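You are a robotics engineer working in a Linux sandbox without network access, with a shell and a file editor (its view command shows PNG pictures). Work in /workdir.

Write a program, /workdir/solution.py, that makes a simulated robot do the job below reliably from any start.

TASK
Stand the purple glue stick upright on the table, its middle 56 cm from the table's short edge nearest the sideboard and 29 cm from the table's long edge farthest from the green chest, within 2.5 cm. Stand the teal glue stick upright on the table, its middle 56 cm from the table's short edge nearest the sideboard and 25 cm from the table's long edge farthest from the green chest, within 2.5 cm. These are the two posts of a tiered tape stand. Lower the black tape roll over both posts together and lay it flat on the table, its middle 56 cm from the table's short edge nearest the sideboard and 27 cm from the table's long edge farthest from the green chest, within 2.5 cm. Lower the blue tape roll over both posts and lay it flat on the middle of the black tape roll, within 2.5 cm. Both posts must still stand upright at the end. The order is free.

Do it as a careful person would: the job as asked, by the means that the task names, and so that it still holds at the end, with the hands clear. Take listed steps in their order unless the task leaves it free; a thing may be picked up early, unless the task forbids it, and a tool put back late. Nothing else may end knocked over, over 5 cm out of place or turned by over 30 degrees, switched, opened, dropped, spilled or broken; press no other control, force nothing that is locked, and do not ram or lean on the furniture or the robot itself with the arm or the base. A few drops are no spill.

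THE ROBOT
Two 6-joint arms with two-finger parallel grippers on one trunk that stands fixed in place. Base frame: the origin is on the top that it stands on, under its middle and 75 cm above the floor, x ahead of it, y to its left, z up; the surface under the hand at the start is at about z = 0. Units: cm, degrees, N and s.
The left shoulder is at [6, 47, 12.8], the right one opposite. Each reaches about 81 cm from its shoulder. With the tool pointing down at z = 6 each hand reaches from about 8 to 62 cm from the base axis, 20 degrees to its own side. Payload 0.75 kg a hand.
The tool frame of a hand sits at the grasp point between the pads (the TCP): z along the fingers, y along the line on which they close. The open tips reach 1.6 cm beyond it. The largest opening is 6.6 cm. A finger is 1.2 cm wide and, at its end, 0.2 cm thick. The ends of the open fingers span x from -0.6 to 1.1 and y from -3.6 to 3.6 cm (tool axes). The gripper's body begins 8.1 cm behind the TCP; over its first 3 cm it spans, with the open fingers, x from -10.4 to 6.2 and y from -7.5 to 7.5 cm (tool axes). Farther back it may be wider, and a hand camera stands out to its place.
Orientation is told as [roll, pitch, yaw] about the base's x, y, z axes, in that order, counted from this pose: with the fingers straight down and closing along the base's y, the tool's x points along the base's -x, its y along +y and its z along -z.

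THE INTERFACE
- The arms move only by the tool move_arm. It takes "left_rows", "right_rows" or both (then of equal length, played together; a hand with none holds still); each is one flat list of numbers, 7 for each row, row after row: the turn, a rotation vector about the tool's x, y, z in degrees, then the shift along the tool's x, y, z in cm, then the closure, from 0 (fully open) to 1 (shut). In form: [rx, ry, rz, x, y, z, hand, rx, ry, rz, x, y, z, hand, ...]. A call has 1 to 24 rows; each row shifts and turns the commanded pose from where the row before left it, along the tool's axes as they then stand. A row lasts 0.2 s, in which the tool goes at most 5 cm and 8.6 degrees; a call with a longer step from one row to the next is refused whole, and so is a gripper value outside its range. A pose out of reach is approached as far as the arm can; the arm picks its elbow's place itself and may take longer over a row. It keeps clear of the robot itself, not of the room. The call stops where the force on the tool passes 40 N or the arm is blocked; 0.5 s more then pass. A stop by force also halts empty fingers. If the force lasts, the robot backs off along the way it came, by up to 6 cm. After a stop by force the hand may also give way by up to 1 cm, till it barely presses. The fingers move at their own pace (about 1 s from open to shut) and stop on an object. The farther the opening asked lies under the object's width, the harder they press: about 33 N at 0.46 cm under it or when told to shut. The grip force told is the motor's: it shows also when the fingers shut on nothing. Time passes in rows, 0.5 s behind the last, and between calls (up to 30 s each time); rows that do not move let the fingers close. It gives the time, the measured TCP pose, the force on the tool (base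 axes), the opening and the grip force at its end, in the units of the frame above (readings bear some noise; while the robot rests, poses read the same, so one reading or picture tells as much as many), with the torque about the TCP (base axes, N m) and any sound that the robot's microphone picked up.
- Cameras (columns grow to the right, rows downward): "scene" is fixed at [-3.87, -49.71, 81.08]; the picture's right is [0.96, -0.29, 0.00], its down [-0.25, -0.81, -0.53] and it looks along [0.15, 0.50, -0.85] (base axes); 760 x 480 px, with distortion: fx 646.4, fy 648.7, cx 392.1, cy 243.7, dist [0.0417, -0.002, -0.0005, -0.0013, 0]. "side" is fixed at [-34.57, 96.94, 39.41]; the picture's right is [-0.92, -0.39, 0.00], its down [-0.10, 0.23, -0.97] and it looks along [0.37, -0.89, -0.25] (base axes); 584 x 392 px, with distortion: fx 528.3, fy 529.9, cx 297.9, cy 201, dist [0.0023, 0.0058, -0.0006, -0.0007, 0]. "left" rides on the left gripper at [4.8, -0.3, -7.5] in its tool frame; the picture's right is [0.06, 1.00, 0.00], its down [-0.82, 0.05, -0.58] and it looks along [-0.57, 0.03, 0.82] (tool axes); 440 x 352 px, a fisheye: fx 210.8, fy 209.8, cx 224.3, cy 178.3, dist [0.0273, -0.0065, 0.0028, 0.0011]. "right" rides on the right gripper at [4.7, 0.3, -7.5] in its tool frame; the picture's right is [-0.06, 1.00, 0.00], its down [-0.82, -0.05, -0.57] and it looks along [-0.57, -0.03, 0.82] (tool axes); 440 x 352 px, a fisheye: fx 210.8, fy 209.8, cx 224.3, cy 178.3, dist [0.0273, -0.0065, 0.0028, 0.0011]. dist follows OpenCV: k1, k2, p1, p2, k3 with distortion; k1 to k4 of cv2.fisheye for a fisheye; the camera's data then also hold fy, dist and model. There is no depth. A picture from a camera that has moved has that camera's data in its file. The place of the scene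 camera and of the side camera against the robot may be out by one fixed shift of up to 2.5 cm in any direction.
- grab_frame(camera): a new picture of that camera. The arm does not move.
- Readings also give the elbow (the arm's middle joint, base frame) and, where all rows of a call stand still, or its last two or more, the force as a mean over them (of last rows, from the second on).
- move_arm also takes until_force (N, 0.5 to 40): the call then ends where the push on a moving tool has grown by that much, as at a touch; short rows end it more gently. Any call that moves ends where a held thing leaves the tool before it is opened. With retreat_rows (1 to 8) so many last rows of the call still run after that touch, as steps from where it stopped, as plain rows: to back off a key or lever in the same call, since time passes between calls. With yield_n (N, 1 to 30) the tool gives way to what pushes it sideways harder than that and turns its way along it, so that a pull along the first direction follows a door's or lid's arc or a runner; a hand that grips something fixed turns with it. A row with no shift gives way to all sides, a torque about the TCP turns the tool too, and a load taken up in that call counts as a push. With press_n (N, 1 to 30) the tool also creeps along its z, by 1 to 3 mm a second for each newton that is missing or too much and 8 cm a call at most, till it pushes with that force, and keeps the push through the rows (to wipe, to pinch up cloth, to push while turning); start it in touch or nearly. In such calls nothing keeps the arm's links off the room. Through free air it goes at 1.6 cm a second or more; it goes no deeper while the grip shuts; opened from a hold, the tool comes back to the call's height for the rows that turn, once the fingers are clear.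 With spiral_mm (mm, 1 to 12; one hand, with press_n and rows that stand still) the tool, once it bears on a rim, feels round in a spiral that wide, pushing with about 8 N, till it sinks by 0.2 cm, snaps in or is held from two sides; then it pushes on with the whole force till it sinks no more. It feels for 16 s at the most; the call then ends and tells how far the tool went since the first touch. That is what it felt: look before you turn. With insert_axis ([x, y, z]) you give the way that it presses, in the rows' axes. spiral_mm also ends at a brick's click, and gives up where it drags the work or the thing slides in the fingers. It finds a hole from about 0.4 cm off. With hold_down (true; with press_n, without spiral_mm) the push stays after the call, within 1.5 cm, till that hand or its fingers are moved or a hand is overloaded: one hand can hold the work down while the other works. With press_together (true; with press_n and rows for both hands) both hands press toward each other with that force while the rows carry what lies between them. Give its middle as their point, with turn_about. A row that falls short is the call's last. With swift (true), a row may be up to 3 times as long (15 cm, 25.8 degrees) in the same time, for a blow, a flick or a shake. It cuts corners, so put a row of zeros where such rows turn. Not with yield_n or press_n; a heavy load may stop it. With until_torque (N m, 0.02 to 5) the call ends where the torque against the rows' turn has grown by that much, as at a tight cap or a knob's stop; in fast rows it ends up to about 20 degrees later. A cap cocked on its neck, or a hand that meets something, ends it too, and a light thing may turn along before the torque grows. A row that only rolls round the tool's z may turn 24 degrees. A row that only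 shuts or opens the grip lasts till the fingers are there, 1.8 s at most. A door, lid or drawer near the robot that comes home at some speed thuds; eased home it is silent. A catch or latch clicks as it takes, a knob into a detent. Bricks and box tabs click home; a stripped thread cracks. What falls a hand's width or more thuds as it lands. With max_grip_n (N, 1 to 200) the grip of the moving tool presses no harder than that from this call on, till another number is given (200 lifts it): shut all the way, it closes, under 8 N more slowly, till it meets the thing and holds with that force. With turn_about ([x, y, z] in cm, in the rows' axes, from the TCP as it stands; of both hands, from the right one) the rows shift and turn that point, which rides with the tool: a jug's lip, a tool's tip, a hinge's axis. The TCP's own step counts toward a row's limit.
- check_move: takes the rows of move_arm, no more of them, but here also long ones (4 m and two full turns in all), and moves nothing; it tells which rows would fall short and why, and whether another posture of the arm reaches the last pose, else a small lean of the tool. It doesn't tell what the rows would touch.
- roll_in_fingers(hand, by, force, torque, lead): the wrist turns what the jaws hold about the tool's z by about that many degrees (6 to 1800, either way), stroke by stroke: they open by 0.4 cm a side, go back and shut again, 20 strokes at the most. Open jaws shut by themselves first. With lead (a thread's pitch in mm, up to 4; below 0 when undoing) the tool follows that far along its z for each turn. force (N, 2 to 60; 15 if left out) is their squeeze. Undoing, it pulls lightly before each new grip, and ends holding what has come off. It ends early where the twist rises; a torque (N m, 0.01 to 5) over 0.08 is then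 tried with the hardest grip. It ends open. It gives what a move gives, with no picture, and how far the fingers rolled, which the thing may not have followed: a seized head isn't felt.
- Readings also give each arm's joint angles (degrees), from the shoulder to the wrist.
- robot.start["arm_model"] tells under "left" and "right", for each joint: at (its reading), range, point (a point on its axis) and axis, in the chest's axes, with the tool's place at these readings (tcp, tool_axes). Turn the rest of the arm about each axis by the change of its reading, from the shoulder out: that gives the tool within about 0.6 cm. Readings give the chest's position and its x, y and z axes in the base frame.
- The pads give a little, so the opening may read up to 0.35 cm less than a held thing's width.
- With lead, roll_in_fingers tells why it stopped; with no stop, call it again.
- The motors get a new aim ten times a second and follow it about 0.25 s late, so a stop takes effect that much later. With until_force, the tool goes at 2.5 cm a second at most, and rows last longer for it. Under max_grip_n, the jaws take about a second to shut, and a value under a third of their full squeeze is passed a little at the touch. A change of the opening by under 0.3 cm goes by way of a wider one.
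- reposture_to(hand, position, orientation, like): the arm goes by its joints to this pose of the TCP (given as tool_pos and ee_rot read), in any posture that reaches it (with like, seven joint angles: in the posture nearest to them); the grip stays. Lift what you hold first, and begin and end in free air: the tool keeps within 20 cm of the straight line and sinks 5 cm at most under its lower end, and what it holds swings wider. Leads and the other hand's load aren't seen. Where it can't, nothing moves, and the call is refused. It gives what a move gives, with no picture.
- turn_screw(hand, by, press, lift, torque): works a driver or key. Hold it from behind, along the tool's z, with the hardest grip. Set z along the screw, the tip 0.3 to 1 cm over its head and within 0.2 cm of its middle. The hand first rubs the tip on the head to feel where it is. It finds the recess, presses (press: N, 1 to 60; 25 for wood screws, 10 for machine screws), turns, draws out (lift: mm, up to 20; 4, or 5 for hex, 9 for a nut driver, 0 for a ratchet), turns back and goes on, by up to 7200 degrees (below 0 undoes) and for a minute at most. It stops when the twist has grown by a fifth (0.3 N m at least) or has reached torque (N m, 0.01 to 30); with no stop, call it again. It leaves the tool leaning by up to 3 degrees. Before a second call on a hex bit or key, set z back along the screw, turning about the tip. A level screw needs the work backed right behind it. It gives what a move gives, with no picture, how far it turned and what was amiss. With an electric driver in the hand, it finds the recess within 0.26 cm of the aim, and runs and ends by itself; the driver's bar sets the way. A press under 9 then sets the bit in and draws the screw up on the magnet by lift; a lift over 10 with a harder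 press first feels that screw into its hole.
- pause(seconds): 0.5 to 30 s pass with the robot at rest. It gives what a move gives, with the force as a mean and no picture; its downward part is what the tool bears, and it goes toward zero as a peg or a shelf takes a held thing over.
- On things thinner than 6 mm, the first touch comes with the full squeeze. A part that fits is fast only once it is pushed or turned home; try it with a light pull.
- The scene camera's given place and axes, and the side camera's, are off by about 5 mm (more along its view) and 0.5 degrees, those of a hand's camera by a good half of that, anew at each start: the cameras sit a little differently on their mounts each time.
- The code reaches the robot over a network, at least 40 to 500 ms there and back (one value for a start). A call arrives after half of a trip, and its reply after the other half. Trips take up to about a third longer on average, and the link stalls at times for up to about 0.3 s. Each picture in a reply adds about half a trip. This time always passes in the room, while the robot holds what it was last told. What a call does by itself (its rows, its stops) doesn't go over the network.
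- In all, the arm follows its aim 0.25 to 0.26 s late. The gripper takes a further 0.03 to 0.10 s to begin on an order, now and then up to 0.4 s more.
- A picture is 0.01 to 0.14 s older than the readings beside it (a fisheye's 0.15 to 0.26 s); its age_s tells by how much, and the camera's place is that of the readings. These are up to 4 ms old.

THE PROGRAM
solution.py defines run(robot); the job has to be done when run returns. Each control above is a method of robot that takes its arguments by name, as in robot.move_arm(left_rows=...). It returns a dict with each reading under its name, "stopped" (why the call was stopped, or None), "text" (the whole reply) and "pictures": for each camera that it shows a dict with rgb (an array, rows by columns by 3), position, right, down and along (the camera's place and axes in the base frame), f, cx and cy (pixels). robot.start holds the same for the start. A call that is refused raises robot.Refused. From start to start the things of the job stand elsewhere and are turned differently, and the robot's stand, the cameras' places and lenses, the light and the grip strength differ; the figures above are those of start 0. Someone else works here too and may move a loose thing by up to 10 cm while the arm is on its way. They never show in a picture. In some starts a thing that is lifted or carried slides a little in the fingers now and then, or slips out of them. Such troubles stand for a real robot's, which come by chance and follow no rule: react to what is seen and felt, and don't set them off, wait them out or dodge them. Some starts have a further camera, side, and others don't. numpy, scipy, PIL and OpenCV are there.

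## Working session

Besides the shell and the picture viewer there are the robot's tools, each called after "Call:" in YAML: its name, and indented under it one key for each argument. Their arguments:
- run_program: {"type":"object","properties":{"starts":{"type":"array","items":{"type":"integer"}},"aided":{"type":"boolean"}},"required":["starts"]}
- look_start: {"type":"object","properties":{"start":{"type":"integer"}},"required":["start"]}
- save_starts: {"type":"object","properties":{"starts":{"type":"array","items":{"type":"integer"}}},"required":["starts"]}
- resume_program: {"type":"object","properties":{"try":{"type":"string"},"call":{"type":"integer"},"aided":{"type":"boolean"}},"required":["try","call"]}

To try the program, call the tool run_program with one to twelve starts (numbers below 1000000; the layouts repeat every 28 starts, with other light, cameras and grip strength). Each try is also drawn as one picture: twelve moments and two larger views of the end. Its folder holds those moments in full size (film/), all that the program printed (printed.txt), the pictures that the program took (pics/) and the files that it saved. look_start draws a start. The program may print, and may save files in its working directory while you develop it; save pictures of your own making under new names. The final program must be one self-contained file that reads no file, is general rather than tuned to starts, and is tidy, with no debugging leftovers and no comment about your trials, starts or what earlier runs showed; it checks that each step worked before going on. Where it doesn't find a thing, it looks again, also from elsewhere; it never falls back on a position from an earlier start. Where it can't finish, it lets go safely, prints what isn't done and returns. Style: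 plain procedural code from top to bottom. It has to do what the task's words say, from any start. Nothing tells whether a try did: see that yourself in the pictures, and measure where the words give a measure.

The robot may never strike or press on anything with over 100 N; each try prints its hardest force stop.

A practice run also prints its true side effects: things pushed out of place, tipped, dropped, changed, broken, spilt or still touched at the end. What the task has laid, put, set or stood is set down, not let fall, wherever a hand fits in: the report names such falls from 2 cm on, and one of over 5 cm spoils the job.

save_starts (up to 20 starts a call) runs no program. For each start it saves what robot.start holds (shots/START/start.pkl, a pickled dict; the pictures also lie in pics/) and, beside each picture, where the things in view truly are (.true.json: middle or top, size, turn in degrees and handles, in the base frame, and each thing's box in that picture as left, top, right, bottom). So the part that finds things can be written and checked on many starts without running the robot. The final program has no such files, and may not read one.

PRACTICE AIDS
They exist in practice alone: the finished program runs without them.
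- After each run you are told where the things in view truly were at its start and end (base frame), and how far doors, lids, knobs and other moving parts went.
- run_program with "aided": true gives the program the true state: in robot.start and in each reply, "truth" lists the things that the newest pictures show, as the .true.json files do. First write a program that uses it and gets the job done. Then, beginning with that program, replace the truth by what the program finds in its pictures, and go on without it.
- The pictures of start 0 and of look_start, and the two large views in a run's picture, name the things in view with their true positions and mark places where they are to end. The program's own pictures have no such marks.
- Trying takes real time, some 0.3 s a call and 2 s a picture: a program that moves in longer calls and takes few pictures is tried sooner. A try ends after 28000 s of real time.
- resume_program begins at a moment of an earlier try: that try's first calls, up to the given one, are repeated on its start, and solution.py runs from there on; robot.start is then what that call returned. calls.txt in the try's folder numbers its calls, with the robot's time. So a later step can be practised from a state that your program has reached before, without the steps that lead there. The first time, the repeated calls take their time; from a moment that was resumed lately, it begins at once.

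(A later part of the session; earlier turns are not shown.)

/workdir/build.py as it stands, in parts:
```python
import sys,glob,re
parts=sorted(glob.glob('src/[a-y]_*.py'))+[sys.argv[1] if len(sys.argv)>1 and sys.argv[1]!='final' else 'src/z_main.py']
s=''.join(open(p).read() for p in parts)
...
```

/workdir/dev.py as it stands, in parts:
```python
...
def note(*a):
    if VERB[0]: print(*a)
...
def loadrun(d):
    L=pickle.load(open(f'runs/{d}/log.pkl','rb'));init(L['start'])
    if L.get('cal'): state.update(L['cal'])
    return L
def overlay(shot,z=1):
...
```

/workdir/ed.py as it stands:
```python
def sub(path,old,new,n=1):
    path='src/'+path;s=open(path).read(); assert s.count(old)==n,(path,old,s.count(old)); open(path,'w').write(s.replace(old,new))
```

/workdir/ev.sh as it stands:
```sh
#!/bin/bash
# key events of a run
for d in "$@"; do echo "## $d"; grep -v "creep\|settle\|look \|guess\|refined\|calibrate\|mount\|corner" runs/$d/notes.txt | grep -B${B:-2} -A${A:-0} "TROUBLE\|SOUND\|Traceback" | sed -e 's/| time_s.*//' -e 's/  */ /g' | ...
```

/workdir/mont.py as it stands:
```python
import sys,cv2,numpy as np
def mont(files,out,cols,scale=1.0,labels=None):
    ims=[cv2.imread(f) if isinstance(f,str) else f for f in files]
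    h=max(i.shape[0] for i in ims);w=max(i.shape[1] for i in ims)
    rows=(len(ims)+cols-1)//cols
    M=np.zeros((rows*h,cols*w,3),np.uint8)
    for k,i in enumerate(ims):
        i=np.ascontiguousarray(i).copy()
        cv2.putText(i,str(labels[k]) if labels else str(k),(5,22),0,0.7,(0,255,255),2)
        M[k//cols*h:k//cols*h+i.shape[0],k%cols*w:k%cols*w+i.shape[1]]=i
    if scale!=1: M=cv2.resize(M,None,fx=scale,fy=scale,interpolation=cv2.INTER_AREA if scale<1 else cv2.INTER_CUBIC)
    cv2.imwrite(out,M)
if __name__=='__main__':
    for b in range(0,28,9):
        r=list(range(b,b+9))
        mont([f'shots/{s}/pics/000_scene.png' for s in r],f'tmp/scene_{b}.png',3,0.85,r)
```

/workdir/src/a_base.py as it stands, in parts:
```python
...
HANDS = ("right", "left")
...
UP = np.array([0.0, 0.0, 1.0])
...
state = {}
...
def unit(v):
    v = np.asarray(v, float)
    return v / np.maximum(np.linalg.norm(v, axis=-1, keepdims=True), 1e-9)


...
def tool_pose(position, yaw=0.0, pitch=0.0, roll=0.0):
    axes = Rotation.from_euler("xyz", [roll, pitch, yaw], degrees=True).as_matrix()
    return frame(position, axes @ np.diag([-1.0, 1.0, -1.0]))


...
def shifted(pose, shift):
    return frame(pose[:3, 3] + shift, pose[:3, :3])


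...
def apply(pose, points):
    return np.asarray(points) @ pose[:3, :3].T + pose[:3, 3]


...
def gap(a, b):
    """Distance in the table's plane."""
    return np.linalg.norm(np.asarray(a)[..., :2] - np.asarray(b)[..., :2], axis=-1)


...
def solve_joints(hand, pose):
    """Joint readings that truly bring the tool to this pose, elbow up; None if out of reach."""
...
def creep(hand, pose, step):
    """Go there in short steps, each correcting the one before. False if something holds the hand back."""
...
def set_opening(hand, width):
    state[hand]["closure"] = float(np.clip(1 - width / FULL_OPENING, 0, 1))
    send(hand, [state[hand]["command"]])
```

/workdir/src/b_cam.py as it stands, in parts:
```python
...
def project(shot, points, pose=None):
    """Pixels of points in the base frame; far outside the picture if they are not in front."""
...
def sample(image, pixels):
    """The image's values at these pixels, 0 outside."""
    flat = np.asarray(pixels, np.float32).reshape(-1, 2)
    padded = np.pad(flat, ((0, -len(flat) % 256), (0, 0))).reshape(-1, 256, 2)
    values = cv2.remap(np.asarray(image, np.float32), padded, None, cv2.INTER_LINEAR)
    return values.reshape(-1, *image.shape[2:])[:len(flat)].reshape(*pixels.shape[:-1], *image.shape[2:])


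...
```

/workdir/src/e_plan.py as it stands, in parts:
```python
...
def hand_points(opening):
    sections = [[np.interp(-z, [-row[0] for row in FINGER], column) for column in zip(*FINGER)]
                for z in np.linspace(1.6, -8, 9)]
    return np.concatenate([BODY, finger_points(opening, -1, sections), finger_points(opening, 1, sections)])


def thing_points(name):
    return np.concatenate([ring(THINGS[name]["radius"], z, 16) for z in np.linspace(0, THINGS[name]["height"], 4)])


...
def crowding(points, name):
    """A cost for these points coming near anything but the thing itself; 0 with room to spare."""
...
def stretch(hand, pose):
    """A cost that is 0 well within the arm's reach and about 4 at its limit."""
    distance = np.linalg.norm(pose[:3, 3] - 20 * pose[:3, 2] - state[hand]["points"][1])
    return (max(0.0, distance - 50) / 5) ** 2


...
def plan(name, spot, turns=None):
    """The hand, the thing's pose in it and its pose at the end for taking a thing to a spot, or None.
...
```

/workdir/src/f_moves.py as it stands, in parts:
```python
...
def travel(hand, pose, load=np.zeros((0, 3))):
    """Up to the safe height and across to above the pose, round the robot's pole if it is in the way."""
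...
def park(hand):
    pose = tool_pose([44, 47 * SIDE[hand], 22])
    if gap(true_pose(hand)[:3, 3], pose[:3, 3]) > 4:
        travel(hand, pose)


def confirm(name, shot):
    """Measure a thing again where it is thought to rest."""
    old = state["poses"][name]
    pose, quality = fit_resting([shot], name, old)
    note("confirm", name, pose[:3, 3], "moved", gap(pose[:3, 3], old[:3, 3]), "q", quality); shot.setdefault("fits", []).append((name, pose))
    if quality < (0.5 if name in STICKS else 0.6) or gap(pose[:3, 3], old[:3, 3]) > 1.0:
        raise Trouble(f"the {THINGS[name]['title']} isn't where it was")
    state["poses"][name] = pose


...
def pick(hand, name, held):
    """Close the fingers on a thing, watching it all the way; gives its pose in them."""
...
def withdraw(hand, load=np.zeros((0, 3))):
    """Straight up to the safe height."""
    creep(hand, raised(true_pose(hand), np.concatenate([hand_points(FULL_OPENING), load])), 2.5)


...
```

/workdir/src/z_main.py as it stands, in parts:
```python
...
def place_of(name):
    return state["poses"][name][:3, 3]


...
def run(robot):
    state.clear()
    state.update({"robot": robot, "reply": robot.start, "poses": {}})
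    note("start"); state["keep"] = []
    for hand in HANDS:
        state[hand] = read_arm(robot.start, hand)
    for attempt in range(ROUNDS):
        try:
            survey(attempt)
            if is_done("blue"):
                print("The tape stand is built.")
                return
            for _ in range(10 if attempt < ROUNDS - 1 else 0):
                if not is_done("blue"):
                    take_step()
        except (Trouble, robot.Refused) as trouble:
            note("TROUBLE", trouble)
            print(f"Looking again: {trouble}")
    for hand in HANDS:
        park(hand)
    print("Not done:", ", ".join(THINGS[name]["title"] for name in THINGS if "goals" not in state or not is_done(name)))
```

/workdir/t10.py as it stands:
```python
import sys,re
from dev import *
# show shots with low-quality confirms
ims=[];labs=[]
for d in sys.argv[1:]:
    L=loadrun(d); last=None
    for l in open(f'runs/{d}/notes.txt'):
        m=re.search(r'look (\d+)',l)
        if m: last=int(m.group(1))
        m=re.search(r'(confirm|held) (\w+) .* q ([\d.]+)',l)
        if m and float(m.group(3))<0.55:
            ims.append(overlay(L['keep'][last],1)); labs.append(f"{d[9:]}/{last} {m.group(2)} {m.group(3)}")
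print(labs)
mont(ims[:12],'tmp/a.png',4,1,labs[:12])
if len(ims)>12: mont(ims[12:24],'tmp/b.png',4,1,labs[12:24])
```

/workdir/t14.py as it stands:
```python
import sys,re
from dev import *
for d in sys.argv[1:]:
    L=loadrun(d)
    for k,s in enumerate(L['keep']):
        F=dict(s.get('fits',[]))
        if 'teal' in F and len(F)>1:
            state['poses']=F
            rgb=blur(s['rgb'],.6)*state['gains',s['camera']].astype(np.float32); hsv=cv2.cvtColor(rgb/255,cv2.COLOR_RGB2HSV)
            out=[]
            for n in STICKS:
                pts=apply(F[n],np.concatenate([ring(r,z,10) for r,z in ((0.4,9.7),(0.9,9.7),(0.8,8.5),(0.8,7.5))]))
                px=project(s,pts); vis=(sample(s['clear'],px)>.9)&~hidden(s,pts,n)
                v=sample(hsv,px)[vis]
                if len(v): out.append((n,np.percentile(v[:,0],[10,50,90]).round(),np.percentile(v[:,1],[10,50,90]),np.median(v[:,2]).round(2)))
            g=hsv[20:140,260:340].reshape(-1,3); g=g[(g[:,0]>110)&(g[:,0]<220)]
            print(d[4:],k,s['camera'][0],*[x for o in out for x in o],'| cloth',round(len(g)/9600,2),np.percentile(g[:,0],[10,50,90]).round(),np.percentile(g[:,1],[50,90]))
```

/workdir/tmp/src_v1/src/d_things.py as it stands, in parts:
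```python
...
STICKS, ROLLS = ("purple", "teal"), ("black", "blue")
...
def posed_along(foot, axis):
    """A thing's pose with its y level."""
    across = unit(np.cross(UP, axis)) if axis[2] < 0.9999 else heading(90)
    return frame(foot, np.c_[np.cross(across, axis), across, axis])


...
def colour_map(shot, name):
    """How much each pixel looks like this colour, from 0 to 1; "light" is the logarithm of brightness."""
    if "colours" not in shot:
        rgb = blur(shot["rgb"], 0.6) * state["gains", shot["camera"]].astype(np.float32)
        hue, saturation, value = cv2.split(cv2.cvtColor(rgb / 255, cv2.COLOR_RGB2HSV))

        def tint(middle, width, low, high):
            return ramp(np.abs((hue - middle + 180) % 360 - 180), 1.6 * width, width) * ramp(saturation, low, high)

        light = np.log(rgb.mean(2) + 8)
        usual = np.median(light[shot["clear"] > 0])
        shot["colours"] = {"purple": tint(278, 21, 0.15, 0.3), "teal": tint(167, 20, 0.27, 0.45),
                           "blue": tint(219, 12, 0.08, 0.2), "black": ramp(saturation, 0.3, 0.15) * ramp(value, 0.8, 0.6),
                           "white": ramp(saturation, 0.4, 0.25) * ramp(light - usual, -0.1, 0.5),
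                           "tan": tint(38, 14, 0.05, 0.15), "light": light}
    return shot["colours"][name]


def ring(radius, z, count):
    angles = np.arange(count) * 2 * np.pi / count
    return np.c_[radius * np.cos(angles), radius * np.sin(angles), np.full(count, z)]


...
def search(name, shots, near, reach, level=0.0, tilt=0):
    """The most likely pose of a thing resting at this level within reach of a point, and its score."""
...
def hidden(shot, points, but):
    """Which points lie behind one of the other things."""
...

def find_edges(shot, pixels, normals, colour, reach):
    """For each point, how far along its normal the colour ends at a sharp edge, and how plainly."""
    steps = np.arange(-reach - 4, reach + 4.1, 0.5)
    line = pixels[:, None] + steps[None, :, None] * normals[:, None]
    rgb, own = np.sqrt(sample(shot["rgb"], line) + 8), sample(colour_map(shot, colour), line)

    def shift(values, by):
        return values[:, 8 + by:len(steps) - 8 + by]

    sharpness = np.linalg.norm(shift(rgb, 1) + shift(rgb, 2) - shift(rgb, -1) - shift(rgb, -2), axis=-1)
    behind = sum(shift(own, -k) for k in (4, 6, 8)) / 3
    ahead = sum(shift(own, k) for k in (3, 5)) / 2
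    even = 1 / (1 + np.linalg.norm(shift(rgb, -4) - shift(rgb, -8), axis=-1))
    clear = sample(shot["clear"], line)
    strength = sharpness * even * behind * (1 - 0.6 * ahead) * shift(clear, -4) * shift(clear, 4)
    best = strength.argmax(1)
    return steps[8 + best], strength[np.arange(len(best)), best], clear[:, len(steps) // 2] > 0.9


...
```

```bash
cd /workdir; cat > stats.py <<'E'
import re,glob,sys,numpy as np
np.set_printoptions(precision=2,suppress=True,linewidth=200)
def vec(l): return np.array(re.search(r'\[([-\d. e]+)\]',l[l.index(']')+1:]).group(1).split(),float)
T=[];C=[];S=[]
for f in sorted(glob.glob(f'runs/{sys.argv[1]}*/notes.txt')):
    ls=open(f).read().split('\n');out=[]
    for a,b in zip(ls,ls[1:]):
        m=re.search(r'held (\w+).*world \[([^\]]*)\]',a)
        if m and 'confirm' in b: out.append(m.group(1)[:3]+' '+m.group(2).split()[2])
        if ' plan ' in a: out.append('|'+a.split()[3][:3]+'-'+a.split()[4][0])
        if 'TROUBLE' in a: out.append('!!')
        if ' travel ' in a: T.append(np.r_[vec(a),float(a.split()[-1])])
        if ' creep ' in a: C.append(vec(a))
        if ' settle ' in a: S.append(vec(a))
        if 'calibrate 4 ' in a: out.append(a[a.index('4 [')+2:])
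        for t in re.findall(r"\('(\w)', ([-\d.]+), ([-\d.]+), ([-\d.]+), (\d+)\)",a):
            if int(t[4])>4: out.append('TILT'+str(t))
    print(f[5:-10],*out)
for n,A in (('travel',T),('creep',C),('settle',S)):
    A=np.array(A);print(n,len(A),'rms',np.sqrt((A**2).mean(0))[:6],'min',A.min(0)[:6],'max',A.max(0)[:6])
E
python3 stats.py 010; B=3 ./ev.sh 010_start27 010_start22 010_start8 010_start5 | grep -v "travel\|^--" | cut -c1-150
```

```text
010_start22 [120, 152, 155, 184, 168, 0, 94, 121, 155, 133] 9 |pur-r |tea-r |bla-r bla 12.11 bla 11.43 |blu-l !! |blu-l !! |blu-l blu 11.78 blu 11.6
010_start27 [141, 184, 188, 193, 142, 51, 113, 142, 177, 149] 10 |pur-r |tea-l |tea-r |bla-r bla 11.83 !! |bla-r bla 11.22 !! |bla-r bla 11.74 bla 11.56 |blu-l blu 11.78 blu 11.64
010_start5 [172, 193, 158, 163, 141, 62, 84, 116, 134, 99] 10 |pur-r |tea-l |bla-r bla 11.43 bla 12.24 |blu-l !! |blu-l blu 12.01 blu 11.76
010_start8 [177, 207, 205, 188, 181, 70, 131, 129, 217, 171] 10 |pur-r |tea-l |bla-r !! |bla-r bla 11.53 bla 11.92 |blu-l !! |blu-l !! |blu-l blu 11.98 blu 11.81
travel 269 rms [0.16 0.15 0.25 0.62 0.55 0.26] min [-0.54 -0.42 -0.74 -1.65 -1.95 -0.7 ] max [0.39 0.6  0.77 1.89 1.14 0.75]
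creep 536 rms [0.07 0.06 0.17 0.24 0.15 0.18] min [-0.25 -0.23 -0.68 -1.13 -0.43 -0.59] max [0.21 0.26 0.74 1.26 0.64 0.54]
settle 19 rms [0.08 0.08 0.21 0.31 0.18 0.17] min [-0.16 -0.2  -0.23 -0.74 -0.41 -0.37] max [0.15 0.09 0.44 0.44 0.37 0.31]
## 010_start27
[175 t=219.2] held black [ 0.26 -4.75 3.79] [-0.04 -0. -1. ] world [17.11 -6.1 11.83] [-0. 0. 1.] q 0.91 opening 1.74
[175 t=219.2] confirm purple [18. -7.11 0. ] moved 0.09 q 0.43
[194 t=239.1] TROUBLE the purple glue stick isn't where it was
[244 t=316.7] confirm purple [18.13 -7.23 0. ] moved 0.2 q 0.36
[256 t=328.2] STOPPED stopped in row 2 (right hand): the held thing left the tool; the commanded pose is now the measured one 
[259 t=332.8] TROUBLE stopped in row 2 (right hand): the held thing left the tool
## 010_start22
[161 t=218.1] confirm blue [ 9.66 13.5 0. ] moved 0.02 q 1.
[166 t=222.8] truth ('m', 9.2, 19.1, 1.3, 0)
[166 t=222.8] confirm blue [ 9.66 13.5 0. ] moved 0. q 0.
[170 t=228.1] TROUBLE the blue tape roll isn't where it was
[213 t=305.2] truth ('m', 9.5, 19.2, 1.3, 0)
[213 t=305.2] held blue [ 0.07 -4.53 1.97] [ 0. 0.01 -1. ] world [ 9.5 19.07 0.07] [0.01 0. 1. ] q 0.88 opening 1.53
[215 t=306.8] STOPPED stopped in row 3 (left hand): the held thing left the tool; the commanded pose is now the measured one 
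[219 t=313.0] TROUBLE stopped in row 3 (left hand): the held thing left the tool
## 010_start8
[117 t=176.1] confirm black [ 1.97 -20.16 0. ] moved 0.03 q 0.94
[122 t=180.8] truth ('d', 5.0, -14.5, 2.4, 0)
[122 t=180.8] confirm black [ 1.7 -20.39 0. ] moved 0.35 q 0.3
[125 t=184.9] TROUBLE the black tape roll isn't where it was
[217 t=314.3] truth ('m', 14.2, 28.4, 1.3, 0)
[217 t=314.3] held blue [ 0.4 -4.63 2.02] [-0.01 -0. -1. ] world [14.66 28.18 0.13] [ 0.01 -0. 1. ] q 0.87 opening 1.65
[220 t=317.1] STOPPED stopped in row 1 (left hand): the held thing left the tool; the commanded pose is now the measured one 
[223 t=321.6] TROUBLE stopped in row 1 (left hand): the held thing left the tool
[265 t=391.4] truth ('m', 14.4, 28.8, 1.3, 0)
[265 t=391.4] held blue [ 0.41 -4.6 1.99] [-0.01 0.01 -1. ] world [14.9 28.56 0.13] [0.01 0. 1. ] q 0.92 opening 1.58
[270 t=396.6] STOPPED stopped in row 2 (left hand): the held thing left the tool; the commanded pose is now the measured one 
[271 t=398.7] TROUBLE stopped in row 2 (left hand): the held thing left the tool
## 010_start5
[166 t=219.6] confirm blue [ 7. 15.02 0. ] moved 0.11 q 1.
[171 t=224.1] truth ('m', 8.7, 9.8, 1.3, 0)
[171 t=224.1] confirm blue [ 7. 15.02 0. ] moved 0. q 0.
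[175 t=228.7] TROUBLE the blue tape roll isn't where it was
```

```bash
cd /workdir && python3 t10.py 010_start27 010_start22 010_start5 010_start8; awk -F'[[ ]' '$2>=244 && $2<=275' runs/010_start27/notes.txt | grep -v "look \|travel" | sed 's/  */ /g' | cut -c1-170 | head -20; python3 - <<'E'
from dev import *
L=loadrun('010_start27');K=L['keep']
ks=[k for k,s in enumerate(K) if len(s.get('fits',[]))>1]
mont([overlay(K[k],3)[150:600,150:750] for k in ks[:4]]+[cv2.resize(K[0]['rgb'][...,::-1],(600,379))]+[cv2.resize(loadrun('010_start5')['keep'][0]['rgb'][...,::-1],(600,379))],'tmp/a.png',3,1,ks[:4]+['27','5'])
E
```

```text
['27/40 purple 0.43', '27/57 purple 0.36', '22/38 blue 0.', '5/38 blue 0.', '5/55 purple 0.52', '8/28 black 0.3']
[244 t=316.7] truth ('d', 17.8, -5.3, 13.3, 1)
[244 t=316.7] held black [ 0.17 -4.65 4.36] [-0.03 -0.01 -1. ] world [17.33 -6.11 11.22] [ 0.01 -0.01 1. ] q 0.87 opening 1.74
[244 t=316.7] confirm purple [18.13 -7.23 0. ] moved 0.2 q 0.36
[245 t=317.9] creep 15.91 [-0.01 0.08 -0.17 -0.3 -0.01 0. ] [-2.8, -15.9, -7.6]
[247 t=321.1] creep 14.84 [-0.02 -0.15 0.06 -0.19 0.23 0.09] [-1.2, 0.5, 3.7]
[248 t=322.1] creep 13.85 [ 0.02 -0.05 -0.09 0.19 0.13 -0.36] [0.6, 0.8, 2.1]
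[249 t=323.1] creep 12.85 [-0.02 -0.02 -0.09 -0. 0. -0.01] [0.3, -1.5, 2.2]
[250 t=323.8] creep 11.86 [-0.02 -0. 0.12 -0.21 0.08 -0.05] [0.7, 0.4, 4.3]
[251 t=324.8] creep 10.86 [-0.04 0.01 -0.02 -0.22 0.05 -0.11] [-1.3, 0.1, 4.7]
[252 t=325.6] creep 9.87 [-0.06 -0.02 0. 0.18 -0.06 -0.05] [0.1, 1.1, 4.1]
[253 t=326.3] creep 8.87 [-0.02 0.01 0. 0.18 -0.08 -0.09] [-0.6, 0.1, 3.1]
[254 t=327.5] creep 7.88 [ 0.04 0.05 -0.06 -0.02 -0.11 0.25] [1.5, 1.2, 4.2]
[255 t=328.2] creep 6.88 [ 0.04 -0.01 0.1 -0.13 -0.24 0.11] [0.2, 0.8, 6.6]
[256 t=328.2] STOPPED stopped in row 2 (right hand): the held thing left the tool; the commanded pose is now the measured one | time_s: 329.3; left_tool_pos: [43.51, 48.1
[257 t=330.5] creep 8.93 [-0.02 0.02 0. -0.18 0.16 0. ] [-1.1, 1.0, -8.9]
[258 t=331.6] creep 11.31 [ 0.05 0.05 -0.08 -0.06 -0.08 -0.09] [1.7, 1.4, -8.8]
[259 t=332.8] creep 13.69 [ 0.02 0.01 0.07 -0.05 -0.13 -0.07] [1.8, 1.5, -7.7]
[259 t=332.8] TROUBLE stopped in row 2 (right hand): the held thing left the tool
[260 t=332.8] truth ('d', 13.3, -26.0, 2.4, 0)
[264 t=338.6] survey 2
```

View /workdir/tmp/a.png

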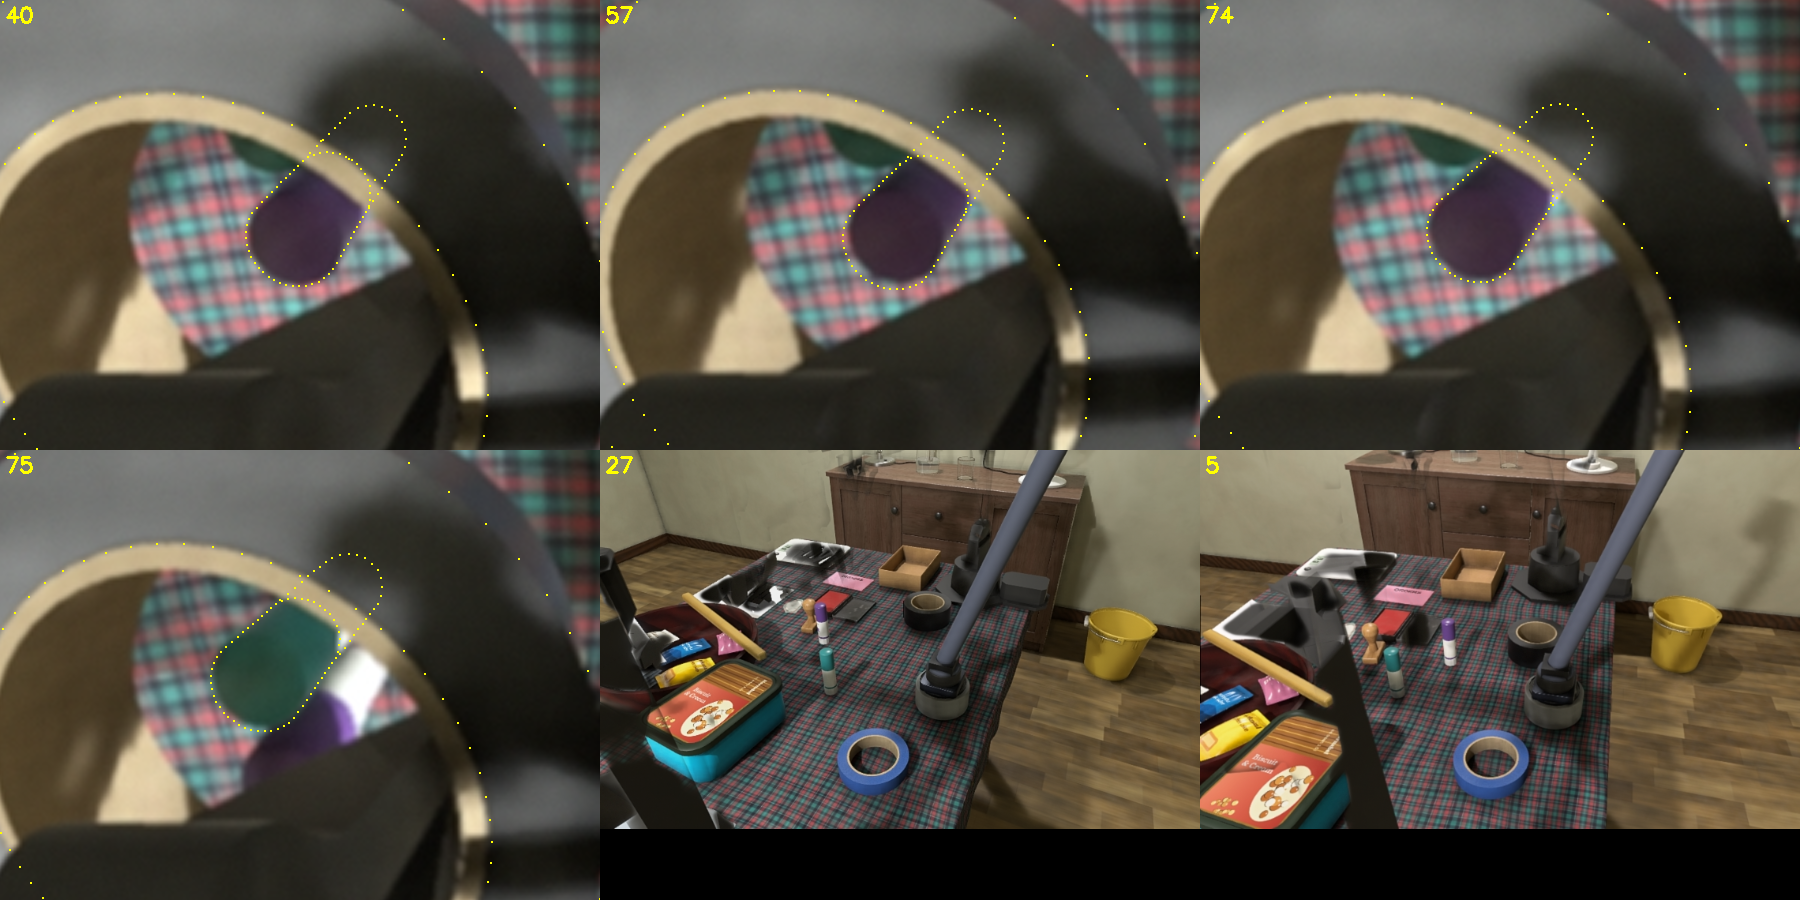

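```bash
cd /workdir && python3 - <<'E'
from ed import sub
sub('d_things.py','"purple": tint(278, 21, 0.15, 0.3)','"purple": tint(287, 30, 0.12, 0.25)')
E
python3 t14.py 010_start27 010_start5| cut -c1-150; python3 t13.py 008_start0 008_start14 009_start2 009_start4 009_start6 009_start7 010_start27 010_start5 010_start8 010_start22| grep -A8 "^('purple\|^('teal" | grep -v "nvis\|moved"
```

```text
('purple', False) 40
   old [0.72 0.71 0.74 0.72 0.73 0.74 0.73 0.74 0.74 0.71 0.75 0.79 0.73 0.81 0.79 0.73 0.77 0.82 0.76 0.81 0.8  0.8 ]
   new [0.71 0.72 0.73 0.73 0.74 0.74 0.75 0.76 0.76 0.77 0.78 0.78 0.78 0.79 0.79 0.8  0.8  0.8  0.81 0.81 0.81 0.81]
   fake [0.3  0.27 0.24 0.21 0.18 0.15 0.15 0.14 0.14 0.14 0.12 0.11]
   pres [0.94 0.9  0.93 0.92 0.91 0.93 0.71 0.9  0.92 0.94 0.95 0.94 0.96 0.93 0.94 0.93 0.9  1.   0.95 0.94 0.95 0.97]
   fpres [0.13 0.1  0.06 0.02 0.   0.   0.   0.   0.   0.   0.   0.  ]
('teal', False) 45
   old [0.44 0.64 0.65 0.65 0.67 0.69 0.68 0.68 0.67 0.73 0.72 0.73 0.73 0.7  0.73 0.74 0.73 0.74 0.74 0.74 0.76 0.76]
   new [0.42 0.65 0.65 0.66 0.67 0.67 0.68 0.69 0.7  0.72 0.72 0.73 0.73 0.73 0.74 0.74 0.74 0.74 0.75 0.76 0.76 0.77]
   fake [0.44 0.4  0.37 0.35 0.35 0.31 0.3  0.27 0.27 0.26 0.25 0.25]
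   pres [0.84 0.9  0.89 0.87 0.88 0.88 0.96 0.87 0.89 0.91 0.98 0.88 0.99 0.89 0.91 0.81 0.91 0.93 0.82 0.95 0.94 0.96]
   fpres [0.26 0.15 0.13 0.12 0.11 0.1  0.1  0.09 0.09 0.08 0.08 0.07]
--
('purple', True) 26
   old [0.   0.37 0.52 0.53 0.6  0.63 0.55 0.71 0.86 0.76 0.75 0.82 0.86 0.36 0.89 0.89 0.43 0.67 0.87 0.94 0.93 0.83]
   new [0.   0.37 0.52 0.53 0.64 0.7  0.72 0.8  0.83 0.84 0.85 0.86 0.87 0.89 0.89 0.9  0.9  0.91 0.92 0.94 0.95 0.96]
   fake [0.27 0.27 0.22 0.   0.   0.   0.   0.   0.   0.   0.   0.  ]
   pres [-1.    1.    0.99  1.    0.97  0.99  0.84  0.98  0.91  0.9   0.93  0.97  0.87  0.74  0.85  0.93  0.91  0.9   0.99  0.88  0.98  0.74]
   fpres [0.38 0.27 0.23 0.   0.   0.   0.   0.   0.   0.   0.   0.  ]
('teal', True) 22
   old [0.55 0.65 0.53 0.72 0.69 0.71 0.7  0.75 0.74 0.76 0.45 0.78 0.59 0.78 0.77 0.49 0.49 0.85 0.83 0.87 0.91 0.91]
   new [0.57 0.63 0.66 0.67 0.68 0.7  0.7  0.73 0.75 0.76 0.76 0.78 0.78 0.78 0.78 0.79 0.83 0.84 0.85 0.85 0.91 0.91]
   fake [0.45 0.21 0.2  0.   0.   0.   0.   0.   0.   0.   0.   0.  ]
   pres [0.94 0.89 0.86 0.74 0.94 0.98 0.97 0.79 0.9  0.98 0.77 0.87 0.92 0.96 0.99 0.9  0.81 0.94 0.8  0.77 0.85 0.84]
   fpres [ 0.09  0.06  0.06  0.05  0.03  0.01  0.    0.    0.    0.   -1.   -1.  ]Traceback (most recent call last):
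  File "/workdir/t14.py", line 12, in <module>
    pts=apply(F[n],np.concatenate([ring(r,z,10) for r,z in ((0.4,9.7),(0.9,9.7),(0.8,8.5),(0.8,7.5))]))
              ~^^^
KeyError: 'purple'
```

```bash
cd /workdir && python3 - <<'E'
from ed import sub
sub('d_things.py','''def find_edges(''','''def shows_cap(shot, name, pose):
    """Whether a stick's cap, as far as it is in view, has its colour. This needs no sharp edges."""
    points = apply(pose, np.concatenate([ring(0.4, 9.7, 10), ring(0.9, 9.7, 10), ring(0.8, 8.5, 10), ring(0.8, 7.5, 10)]))
    pixels = project(shot, points)
    visible = (sample(shot["clear"], pixels) > 0.9) & ~hidden(shot, points, name)
    return sample(colour_map(shot, name), pixels)[visible].sum() > 0.6 * max(visible.sum(), 8)


def find_edges(''')
sub('f_moves.py','''    if quality < (0.5 if name in STICKS else 0.6) or gap(''','''    seen = quality > 0.6 or (name in STICKS and shows_cap(shot, name, pose))
    if not seen or gap(''')
E
python3 - <<'E'
s=open('src/z_main.py').read()
s=s.replace('''            for _ in range(10 if''','''            if not state.get("toppled"):
                state["toppled"] = True
                topple()
                continue
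            for _ in range(10 if''')
s+='''

def topple():
    rng = np.random.default_rng(int(abs(state["robot"].start["right_tool_pos"][0]) * 100))
    for name in STICKS:
        hand, held, end = plan(name, place_of(name), [0])
        for other in HANDS:
            if other != hand: park(other)
        held = pick(hand, name, held)
        withdraw(hand, apply(held, thing_points(name)))
        for _ in range(500):
            a = rng.uniform(-90, 90); sign = rng.choice([-1, 1])
            foot = np.r_[rng.uniform(12, 28), rng.uniform(-22, 10), 0.8]
            tool = tool_pose([0, 0, 0], a, 30 * sign)
            tool = shifted(tool, foot - (tool @ held)[:3, 3])
            line = foot + np.outer(np.linspace(-2, 12, 8), unit((tool @ held)[:3, 2] * [1, 1, 0]))
            if crowding(line, name) == 0 and crowding(apply(tool, hand_points(6.6)), name) == 0 and stretch(hand, shifted(tool, 12 * UP)) < 2 and solve_joints(hand, tool) is not None and solve_joints(hand, shifted(tool, 12 * UP)) is not None:
                break
        note("TOPPLE", name, foot, a, sign)
        travel(hand, tool, apply(held, thing_points(name)))
        creep(hand, tool, 2.5)
        set_opening(hand, 5)
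        state["robot"].pause(seconds=1)
        withdraw(hand)
        state["poses"][name] = posed_along(line[1] * [1, 1, 0] + 1.25 * UP, unit(line[2] - line[1]))
    state["poses"].pop("teal")
'''
open('exp3.py','w').write(s)
E
python3 build.py exp3.py
```

```text
(no output)
```

Call:
run_program:
  starts: [10,11,12]
  aided: true

```text
start 10: the program ran to its end; ended at 696 s after 445 calls; force stops 0; side effects: none; picture: runs/011_start10/film.png
truly, at the start (base frame, cm): glue stick middle [31.1, -9.8, 4.9], turned 103.0 degrees; work table top [32.6, 14.2, 0.0], turned 90.0 degrees; glue stick middle [23.3, -6.4, 4.9], turned 16.0 degrees; duct tape middle [4.4, -23.4, 2.4], turned -32.0 degrees; masking tape middle [11.7, 16.1, 1.3], turned 62.0 degrees; wooden stick middle [48.8, 2.1, 7.0], turned 158.0 degrees; tub lid middle [32.0, 21.8, 7.4], turned 83.0 degrees; fruit bread pack middle [46.9, 2.7, 3.0], turned -135.0 degrees; cake pack middle [46.1, 14.7, 3.1], turned 150.0 degrees; ice cream tub middle [32.0, 21.8, 3.8], turned 83.0 degrees; rubber stamp middle [37.0, -13.0, 3.9], turned 100.0 degrees; wooden bowl middle [54.0, 9.8, 3.1], turned 90.0 degrees; wafer pack middle [54.8, 8.0, 2.0], turned 155.0 degrees; ink pad middle [35.0, -24.0, 0.8], turned 90.0 degrees; drink sachet middle [55.9, 18.6, 4.8], turned 89.0 degrees; drink sachet middle [56.0, 18.8, 3.9], turned 86.0 degrees
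truly, at the end (base frame, cm): glue stick middle [18.5, -6.5, 4.9], turned -115.0 degrees; work table top [32.6, 14.2, 0.0], turned 90.0 degrees; glue stick middle [15.5, -6.5, 4.9], turned 2.0 degrees; duct tape middle [17.1, -5.3, 2.4], turned -30.0 degrees; masking tape middle [17.0, -5.6, 6.1], turned 64.0 degrees; pressed-flat bag blank middle [50.5, 41.1, 1.2], its own corners [[60.0, 39.7, 1.7], [47.6, 50.3, 1.0], [40.9, 42.4, 0.5], [53.3, 31.9, 1.1]], 100% lying open; pressed-flat bag blank middle [52.6, 40.8, 1.5], its own corners [[61.8, 37.9, 1.9], [51.3, 50.4, 1.5], [43.5, 43.8, 0.9], [53.9, 31.3, 1.4]], 100% lying open; top blank of the fanned pile middle [54.8, 42.6, 1.9], its own corners [[62.3, 37.5, 2.1], [53.8, 49.8, 1.9], [54.2, 51.8, 2.0], [63.4, 38.3, 2.2]], 52% lying open; pressed-flat bag blank middle [55.2, 42.3, 1.8], its own corners [[64.3, 38.9, 2.0], [54.5, 51.9, 1.8], [46.2, 45.7, 1.3], [56.0, 32.7, 1.6]], 100% lying open; pressed-flat bag blank middle [55.4, 40.9, 1.6], its own corners [[64.6, 38.1, 1.8], [54.0, 50.4, 1.6], [46.2, 43.7, 1.0], [56.8, 31.3, 1.3]], 100% lying open; pressed-flat bag blank middle [57.2, 40.8, 1.3], its own corners [[66.7, 39.1, 1.4], [54.8, 50.1, 1.4], [47.8, 42.6, 0.8], [59.7, 31.5, 1.0]], 100% lying open; plain paper slip middle [32.8, 41.6, 0.1], its own corners [[39.0, 34.8, 0.1], [41.1, 45.6, 0.1], [26.6, 48.4, 0.1], [24.5, 37.6, 0.1]], 100% lying open; clear plastic bag middle [31.7, 41.4, 0.8], its own corners [[38.5, 31.2, 0.0], [40.5, 50.2, 0.0], [20.0, 50.7, 0.2], [18.3, 34.5, 0.2]], 100% lying open; index card middle [41.0, -38.0, 0.1], turned 178.0 degrees; plain paper slip middle [31.7, 41.8, 0.1], its own corners [[38.3, 35.3, 0.1], [39.8, 46.2, 0.1], [25.1, 48.3, 0.1], [23.6, 37.4, 0.1]], 100%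 lying open; pressed-flat bag blank middle [58.0, 39.4, 1.1], its own corners [[67.6, 38.7, 1.3], [54.5, 48.3, 1.2], [48.4, 40.0, 0.7], [61.5, 30.4, 0.8]], 100% lying open
truly, parts that move: kitchen scale tare button slides from 0 (shut) to 2 (open) mm: -0 at the start, -0 to -0 on the way, -0 at the end
Looking again: the blue tape roll isn't where it was
The tape stand is built.

start 11: the program ran to its end; ended at 1405 s after 952 calls; force stops 6, the hardest at 43 N; side effects: packing tape was dropped, not set down; picture: runs/011_start11/film.png
truly, at the start (base frame, cm): glue stick middle [28.3, -10.6, 4.9], turned -37.0 degrees; work table top [32.6, 14.2, 0.0], turned 90.0 degrees; glue stick middle [13.7, 6.0, 4.9], turned -115.0 degrees; duct tape middle [13.5, -30.1, 2.4], turned 159.0 degrees; masking tape middle [2.8, 21.3, 1.3], turned 77.0 degrees; rubber stamp middle [37.0, -13.0, 3.9], turned 100.0 degrees; wooden stick middle [48.8, 2.1, 7.0], turned 158.0 degrees; tub lid middle [32.0, 21.8, 7.4], turned 83.0 degrees; fruit bread pack middle [46.9, 2.7, 3.0], turned -135.0 degrees; ice cream tub middle [32.0, 21.8, 3.8], turned 83.0 degrees; cake pack middle [46.1, 14.7, 3.1], turned 150.0 degrees; ink pad middle [35.0, -24.0, 0.8], turned 90.0 degrees; wooden bowl middle [54.0, 9.8, 3.1], turned 90.0 degrees; wafer pack middle [54.8, 8.0, 2.0], turned 155.0 degrees; drink sachet middle [55.9, 18.6, 4.8], turned 89.0 degrees; index card middle [41.0, -38.0, 0.1], turned 178.0 degrees
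truly, at the end (base frame, cm): glue stick middle [18.0, -6.2, 4.9], turned 165.0 degrees; work table top [32.6, 14.2, 0.0], turned 90.0 degrees; glue stick middle [15.5, -6.2, 4.9], turned 85.0 degrees; duct tape middle [16.7, -4.1, 2.4], turned 167.0 degrees; masking tape middle [16.6, -5.0, 6.1], turned 96.0 degrees; pressed-flat bag blank middle [50.4, 41.1, 1.2], its own corners [[60.0, 39.8, 1.7], [47.6, 50.3, 1.0], [40.9, 42.5, 0.5], [53.3, 31.9, 1.1]], 100% lying open; pressed-flat bag blank middle [52.6, 40.8, 1.5], its own corners [[61.8, 37.9, 1.9], [51.3, 50.4, 1.5], [43.5, 43.8, 0.9], [53.9, 31.3, 1.4]], 100% lying open; top blank of the fanned pile middle [54.8, 42.6, 1.9], its own corners [[62.2, 37.6, 2.1], [53.7, 49.8, 1.9], [54.2, 51.8, 2.0], [63.4, 38.4, 2.2]], 52% lying open; index card middle [41.0, -38.0, 0.1], turned 178.0 degrees; pressed-flat bag blank middle [55.2, 42.3, 1.8], its own corners [[64.2, 38.9, 2.0], [54.4, 51.9, 1.8], [46.2, 45.7, 1.3], [56.0, 32.7, 1.6]], 100% lying open; clear plastic bag middle [31.7, 41.4, 0.8], its own corners [[38.5, 31.3, 0.0], [40.5, 50.2, 0.0], [19.9, 50.8, 0.2], [18.2, 34.5, 0.2]], 100% lying open; plain paper slip middle [32.8, 41.6, 0.1], its own corners [[39.0, 34.8, 0.1], [41.1, 45.6, 0.1], [26.6, 48.4, 0.1], [24.5, 37.6, 0.1]], 100% lying open; pressed-flat bag blank middle [55.4, 40.9, 1.6], its own corners [[64.6, 38.1, 1.8], [54.0, 50.4, 1.6], [46.2, 43.7, 1.0], [56.8, 31.4, 1.3]], 100% lying open; packing box middle [26.0, -49.0, 2.5], turned 92.0 degrees; plain paper slip middle [31.7, 41.8, 0.1], its own corners [[38.2, 35.3, 0.1], [39.8, 46.2, 0.1], [25.1, 48.3, 0.1], [23.6, 37.4, 0.1]], 100% lying open; plain paper slip middle [30.6, 42.0, 0.0], its own corners [[37.5, 35.9, 0.0], [38.4, 46.8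, 0.1], [23.7, 48.1, 0.0], [22.7, 37.2, 0.0]], 100% lying open
truly, parts that move: kitchen scale tare button slides from 0 (shut) to 2 (open) mm: -0 at the start, -0 to -0 on the way, -0 at the end; stapler arm turns from 0 (shut) to 9 (open) degrees: -0 at the start, -0 to -0 on the way, -0 at the end
Looking again: stopped in row 1 (right hand): the force on the tool passed its limit at 40 N (the readings are from after the stop)
Looking again: stopped in row 2 (right hand): the force on the tool passed its limit at 40 N (the readings are from after the stop)
Looking again: stopped in row 2 (right hand): the force on the tool passed its limit at 40 N (the readings are from after the stop)
Looking again: stopped in row 1 (right hand): the force on the tool passed its limit at 40 N (the readings are from after the stop)
Looking again: stopped in row 1 (right hand): the force on the tool passed its limit at 43 N (the readings are from after the stop)
Looking again: stopped in row 1 (right hand): the force on the tool passed its limit at 40 N (the readings are from after the stop)
Looking again: stopped in row 1 (right hand): the held thing left the tool
The tape stand is built.

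start 12: the program ran to its end; ended at 986 s after 586 calls; force stops 7, the hardest at 46 N; side effects: glue stick tipped; glue stick was let fall 4 cm into its place; picture: runs/011_start12/film.png
truly, at the start (base frame, cm): glue stick middle [28.8, -12.8, 4.9], turned 120.0 degrees; work table top [32.6, 14.2, 0.0], turned 90.0 degrees; glue stick middle [23.0, -5.4, 4.9], turned 176.0 degrees; duct tape middle [4.3, -21.9, 2.4], turned -131.0 degrees; masking tape middle [8.6, 15.1, 1.3], turned 147.0 degrees; rubber stamp middle [37.0, -13.0, 3.9], turned 100.0 degrees; wooden stick middle [48.8, 2.1, 7.0], turned 158.0 degrees; fruit bread pack middle [46.9, 2.7, 3.0], turned -135.0 degrees; tub lid middle [32.0, 21.8, 7.4], turned 83.0 degrees; index card middle [41.0, -38.0, 0.1], turned 178.0 degrees; packing box middle [26.0, -49.0, 2.5], turned 92.0 degrees; cake pack middle [46.1, 14.7, 3.1], turned 150.0 degrees; ice cream tub middle [32.0, 21.8, 3.8], turned 83.0 degrees; ink pad middle [35.0, -24.0, 0.8], turned 90.0 degrees; wooden bowl middle [54.0, 9.8, 3.1], turned 90.0 degrees; wafer pack middle [54.8, 8.0, 2.0], turned 155.0 degrees
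truly, at the end (base frame, cm): glue stick middle [18.6, -6.5, 4.9], turned 66.0 degrees; work table top [32.6, 14.2, 0.0], turned 90.0 degrees; glue stick middle [24.1, -15.1, 1.3], turned 19.0 degrees; duct tape middle [4.3, -21.9, 2.4], turned -131.0 degrees; masking tape middle [8.6, 15.1, 1.3], turned 147.0 degrees; pressed-flat bag blank middle [50.5, 41.1, 1.2], its own corners [[60.0, 39.7, 1.7], [47.6, 50.3, 1.0], [40.9, 42.4, 0.5], [53.3, 31.9, 1.1]], 100% lying open; pressed-flat bag blank middle [52.6, 40.8, 1.5], its own corners [[61.8, 37.9, 1.9], [51.3, 50.4, 1.5], [43.5, 43.8, 0.9], [53.9, 31.3, 1.4]], 100% lying open; top blank of the fanned pile middle [54.8, 42.6, 1.9], its own corners [[62.3, 37.5, 2.1], [53.8, 49.8, 1.9], [54.2, 51.8, 2.0], [63.4, 38.3, 2.2]], 52% lying open; index card middle [41.0, -38.0, 0.1], turned 178.0 degrees; pressed-flat bag blank middle [55.2, 42.3, 1.8], its own corners [[64.3, 38.9, 2.0], [54.5, 51.9, 1.8], [46.2, 45.7, 1.3], [56.0, 32.7, 1.6]], 100% lying open; pressed-flat bag blank middle [55.4, 40.9, 1.6], its own corners [[64.6, 38.1, 1.8], [54.0, 50.4, 1.6], [46.2, 43.7, 1.0], [56.8, 31.3, 1.3]], 100% lying open; clear plastic bag middle [31.7, 41.4, 0.8], its own corners [[38.5, 31.2, 0.0], [40.5, 50.2, 0.0], [20.0, 50.7, 0.2], [18.3, 34.5, 0.2]], 100% lying open; plain paper slip middle [32.8, 41.6, 0.1], its own corners [[39.0, 34.8, 0.1], [41.1, 45.6, 0.1], [26.6, 48.4, 0.1], [24.5, 37.6, 0.1]], 100% lying open; pressed-flat bag blank middle [56.0, 41.5, 1.4], its own corners [[65.5, 39.7, 1.6], [53.6, 50.8, 1.4], [46.6, 43.3, 0.8], [58.4, 32.2, 1.2]], 100% lying open; plain paper slip middle [31.7, 41.8, 0.1], its own corners [[38.3, 35.3, 0.1], [39.8, 46.2, 0.1], [25.1, 48.3, 0.1], [23.6, 37.4, 0.1]], 100%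 lying open; plain paper slip middle [30.6, 42.0, 0.0], its own corners [[37.5, 35.9, 0.0], [38.4, 46.8, 0.1], [23.7, 48.1, 0.0], [22.7, 37.2, 0.0]], 100% lying open
truly, parts that move: kitchen scale tare button slides from 0 (shut) to 2 (open) mm: -0 at the start, -0 to -0 on the way, -0 at the end
Looking again: stopped in row 2 (right hand): the force on the tool passed its limit at 44 N (the readings are from after the stop)
Looking again: stopped in row 2 (right hand): the force on the tool passed its limit at 45 N (the readings are from after the stop)
Looking again: stopped in row 2 (right hand): the force on the tool passed its limit at 41 N (the readings are from after the stop)
Looking again: stopped in row 2 (right hand): the force on the tool passed its limit at 42 N (the readings are from after the stop)
Looking again: the fingers met something on the way to the teal glue stick
Looking again: stopped in row 2 (right hand): the force on the tool passed its limit at 41 N (the readings are from after the stop)
Looking again: stopped in row 2 (right hand): the force on the tool passed its limit at 46 N (the readings are from after the stop)
Looking again: the fingers met something on the way to the teal glue stick
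Looking again: stopped in row 2 (right hand): the force on the tool passed its limit at 42 N (the readings are from after the stop)
Looking again: the fingers met something on the way to the teal glue stick
Not done: teal glue stick, black tape roll, blue tape roll
```

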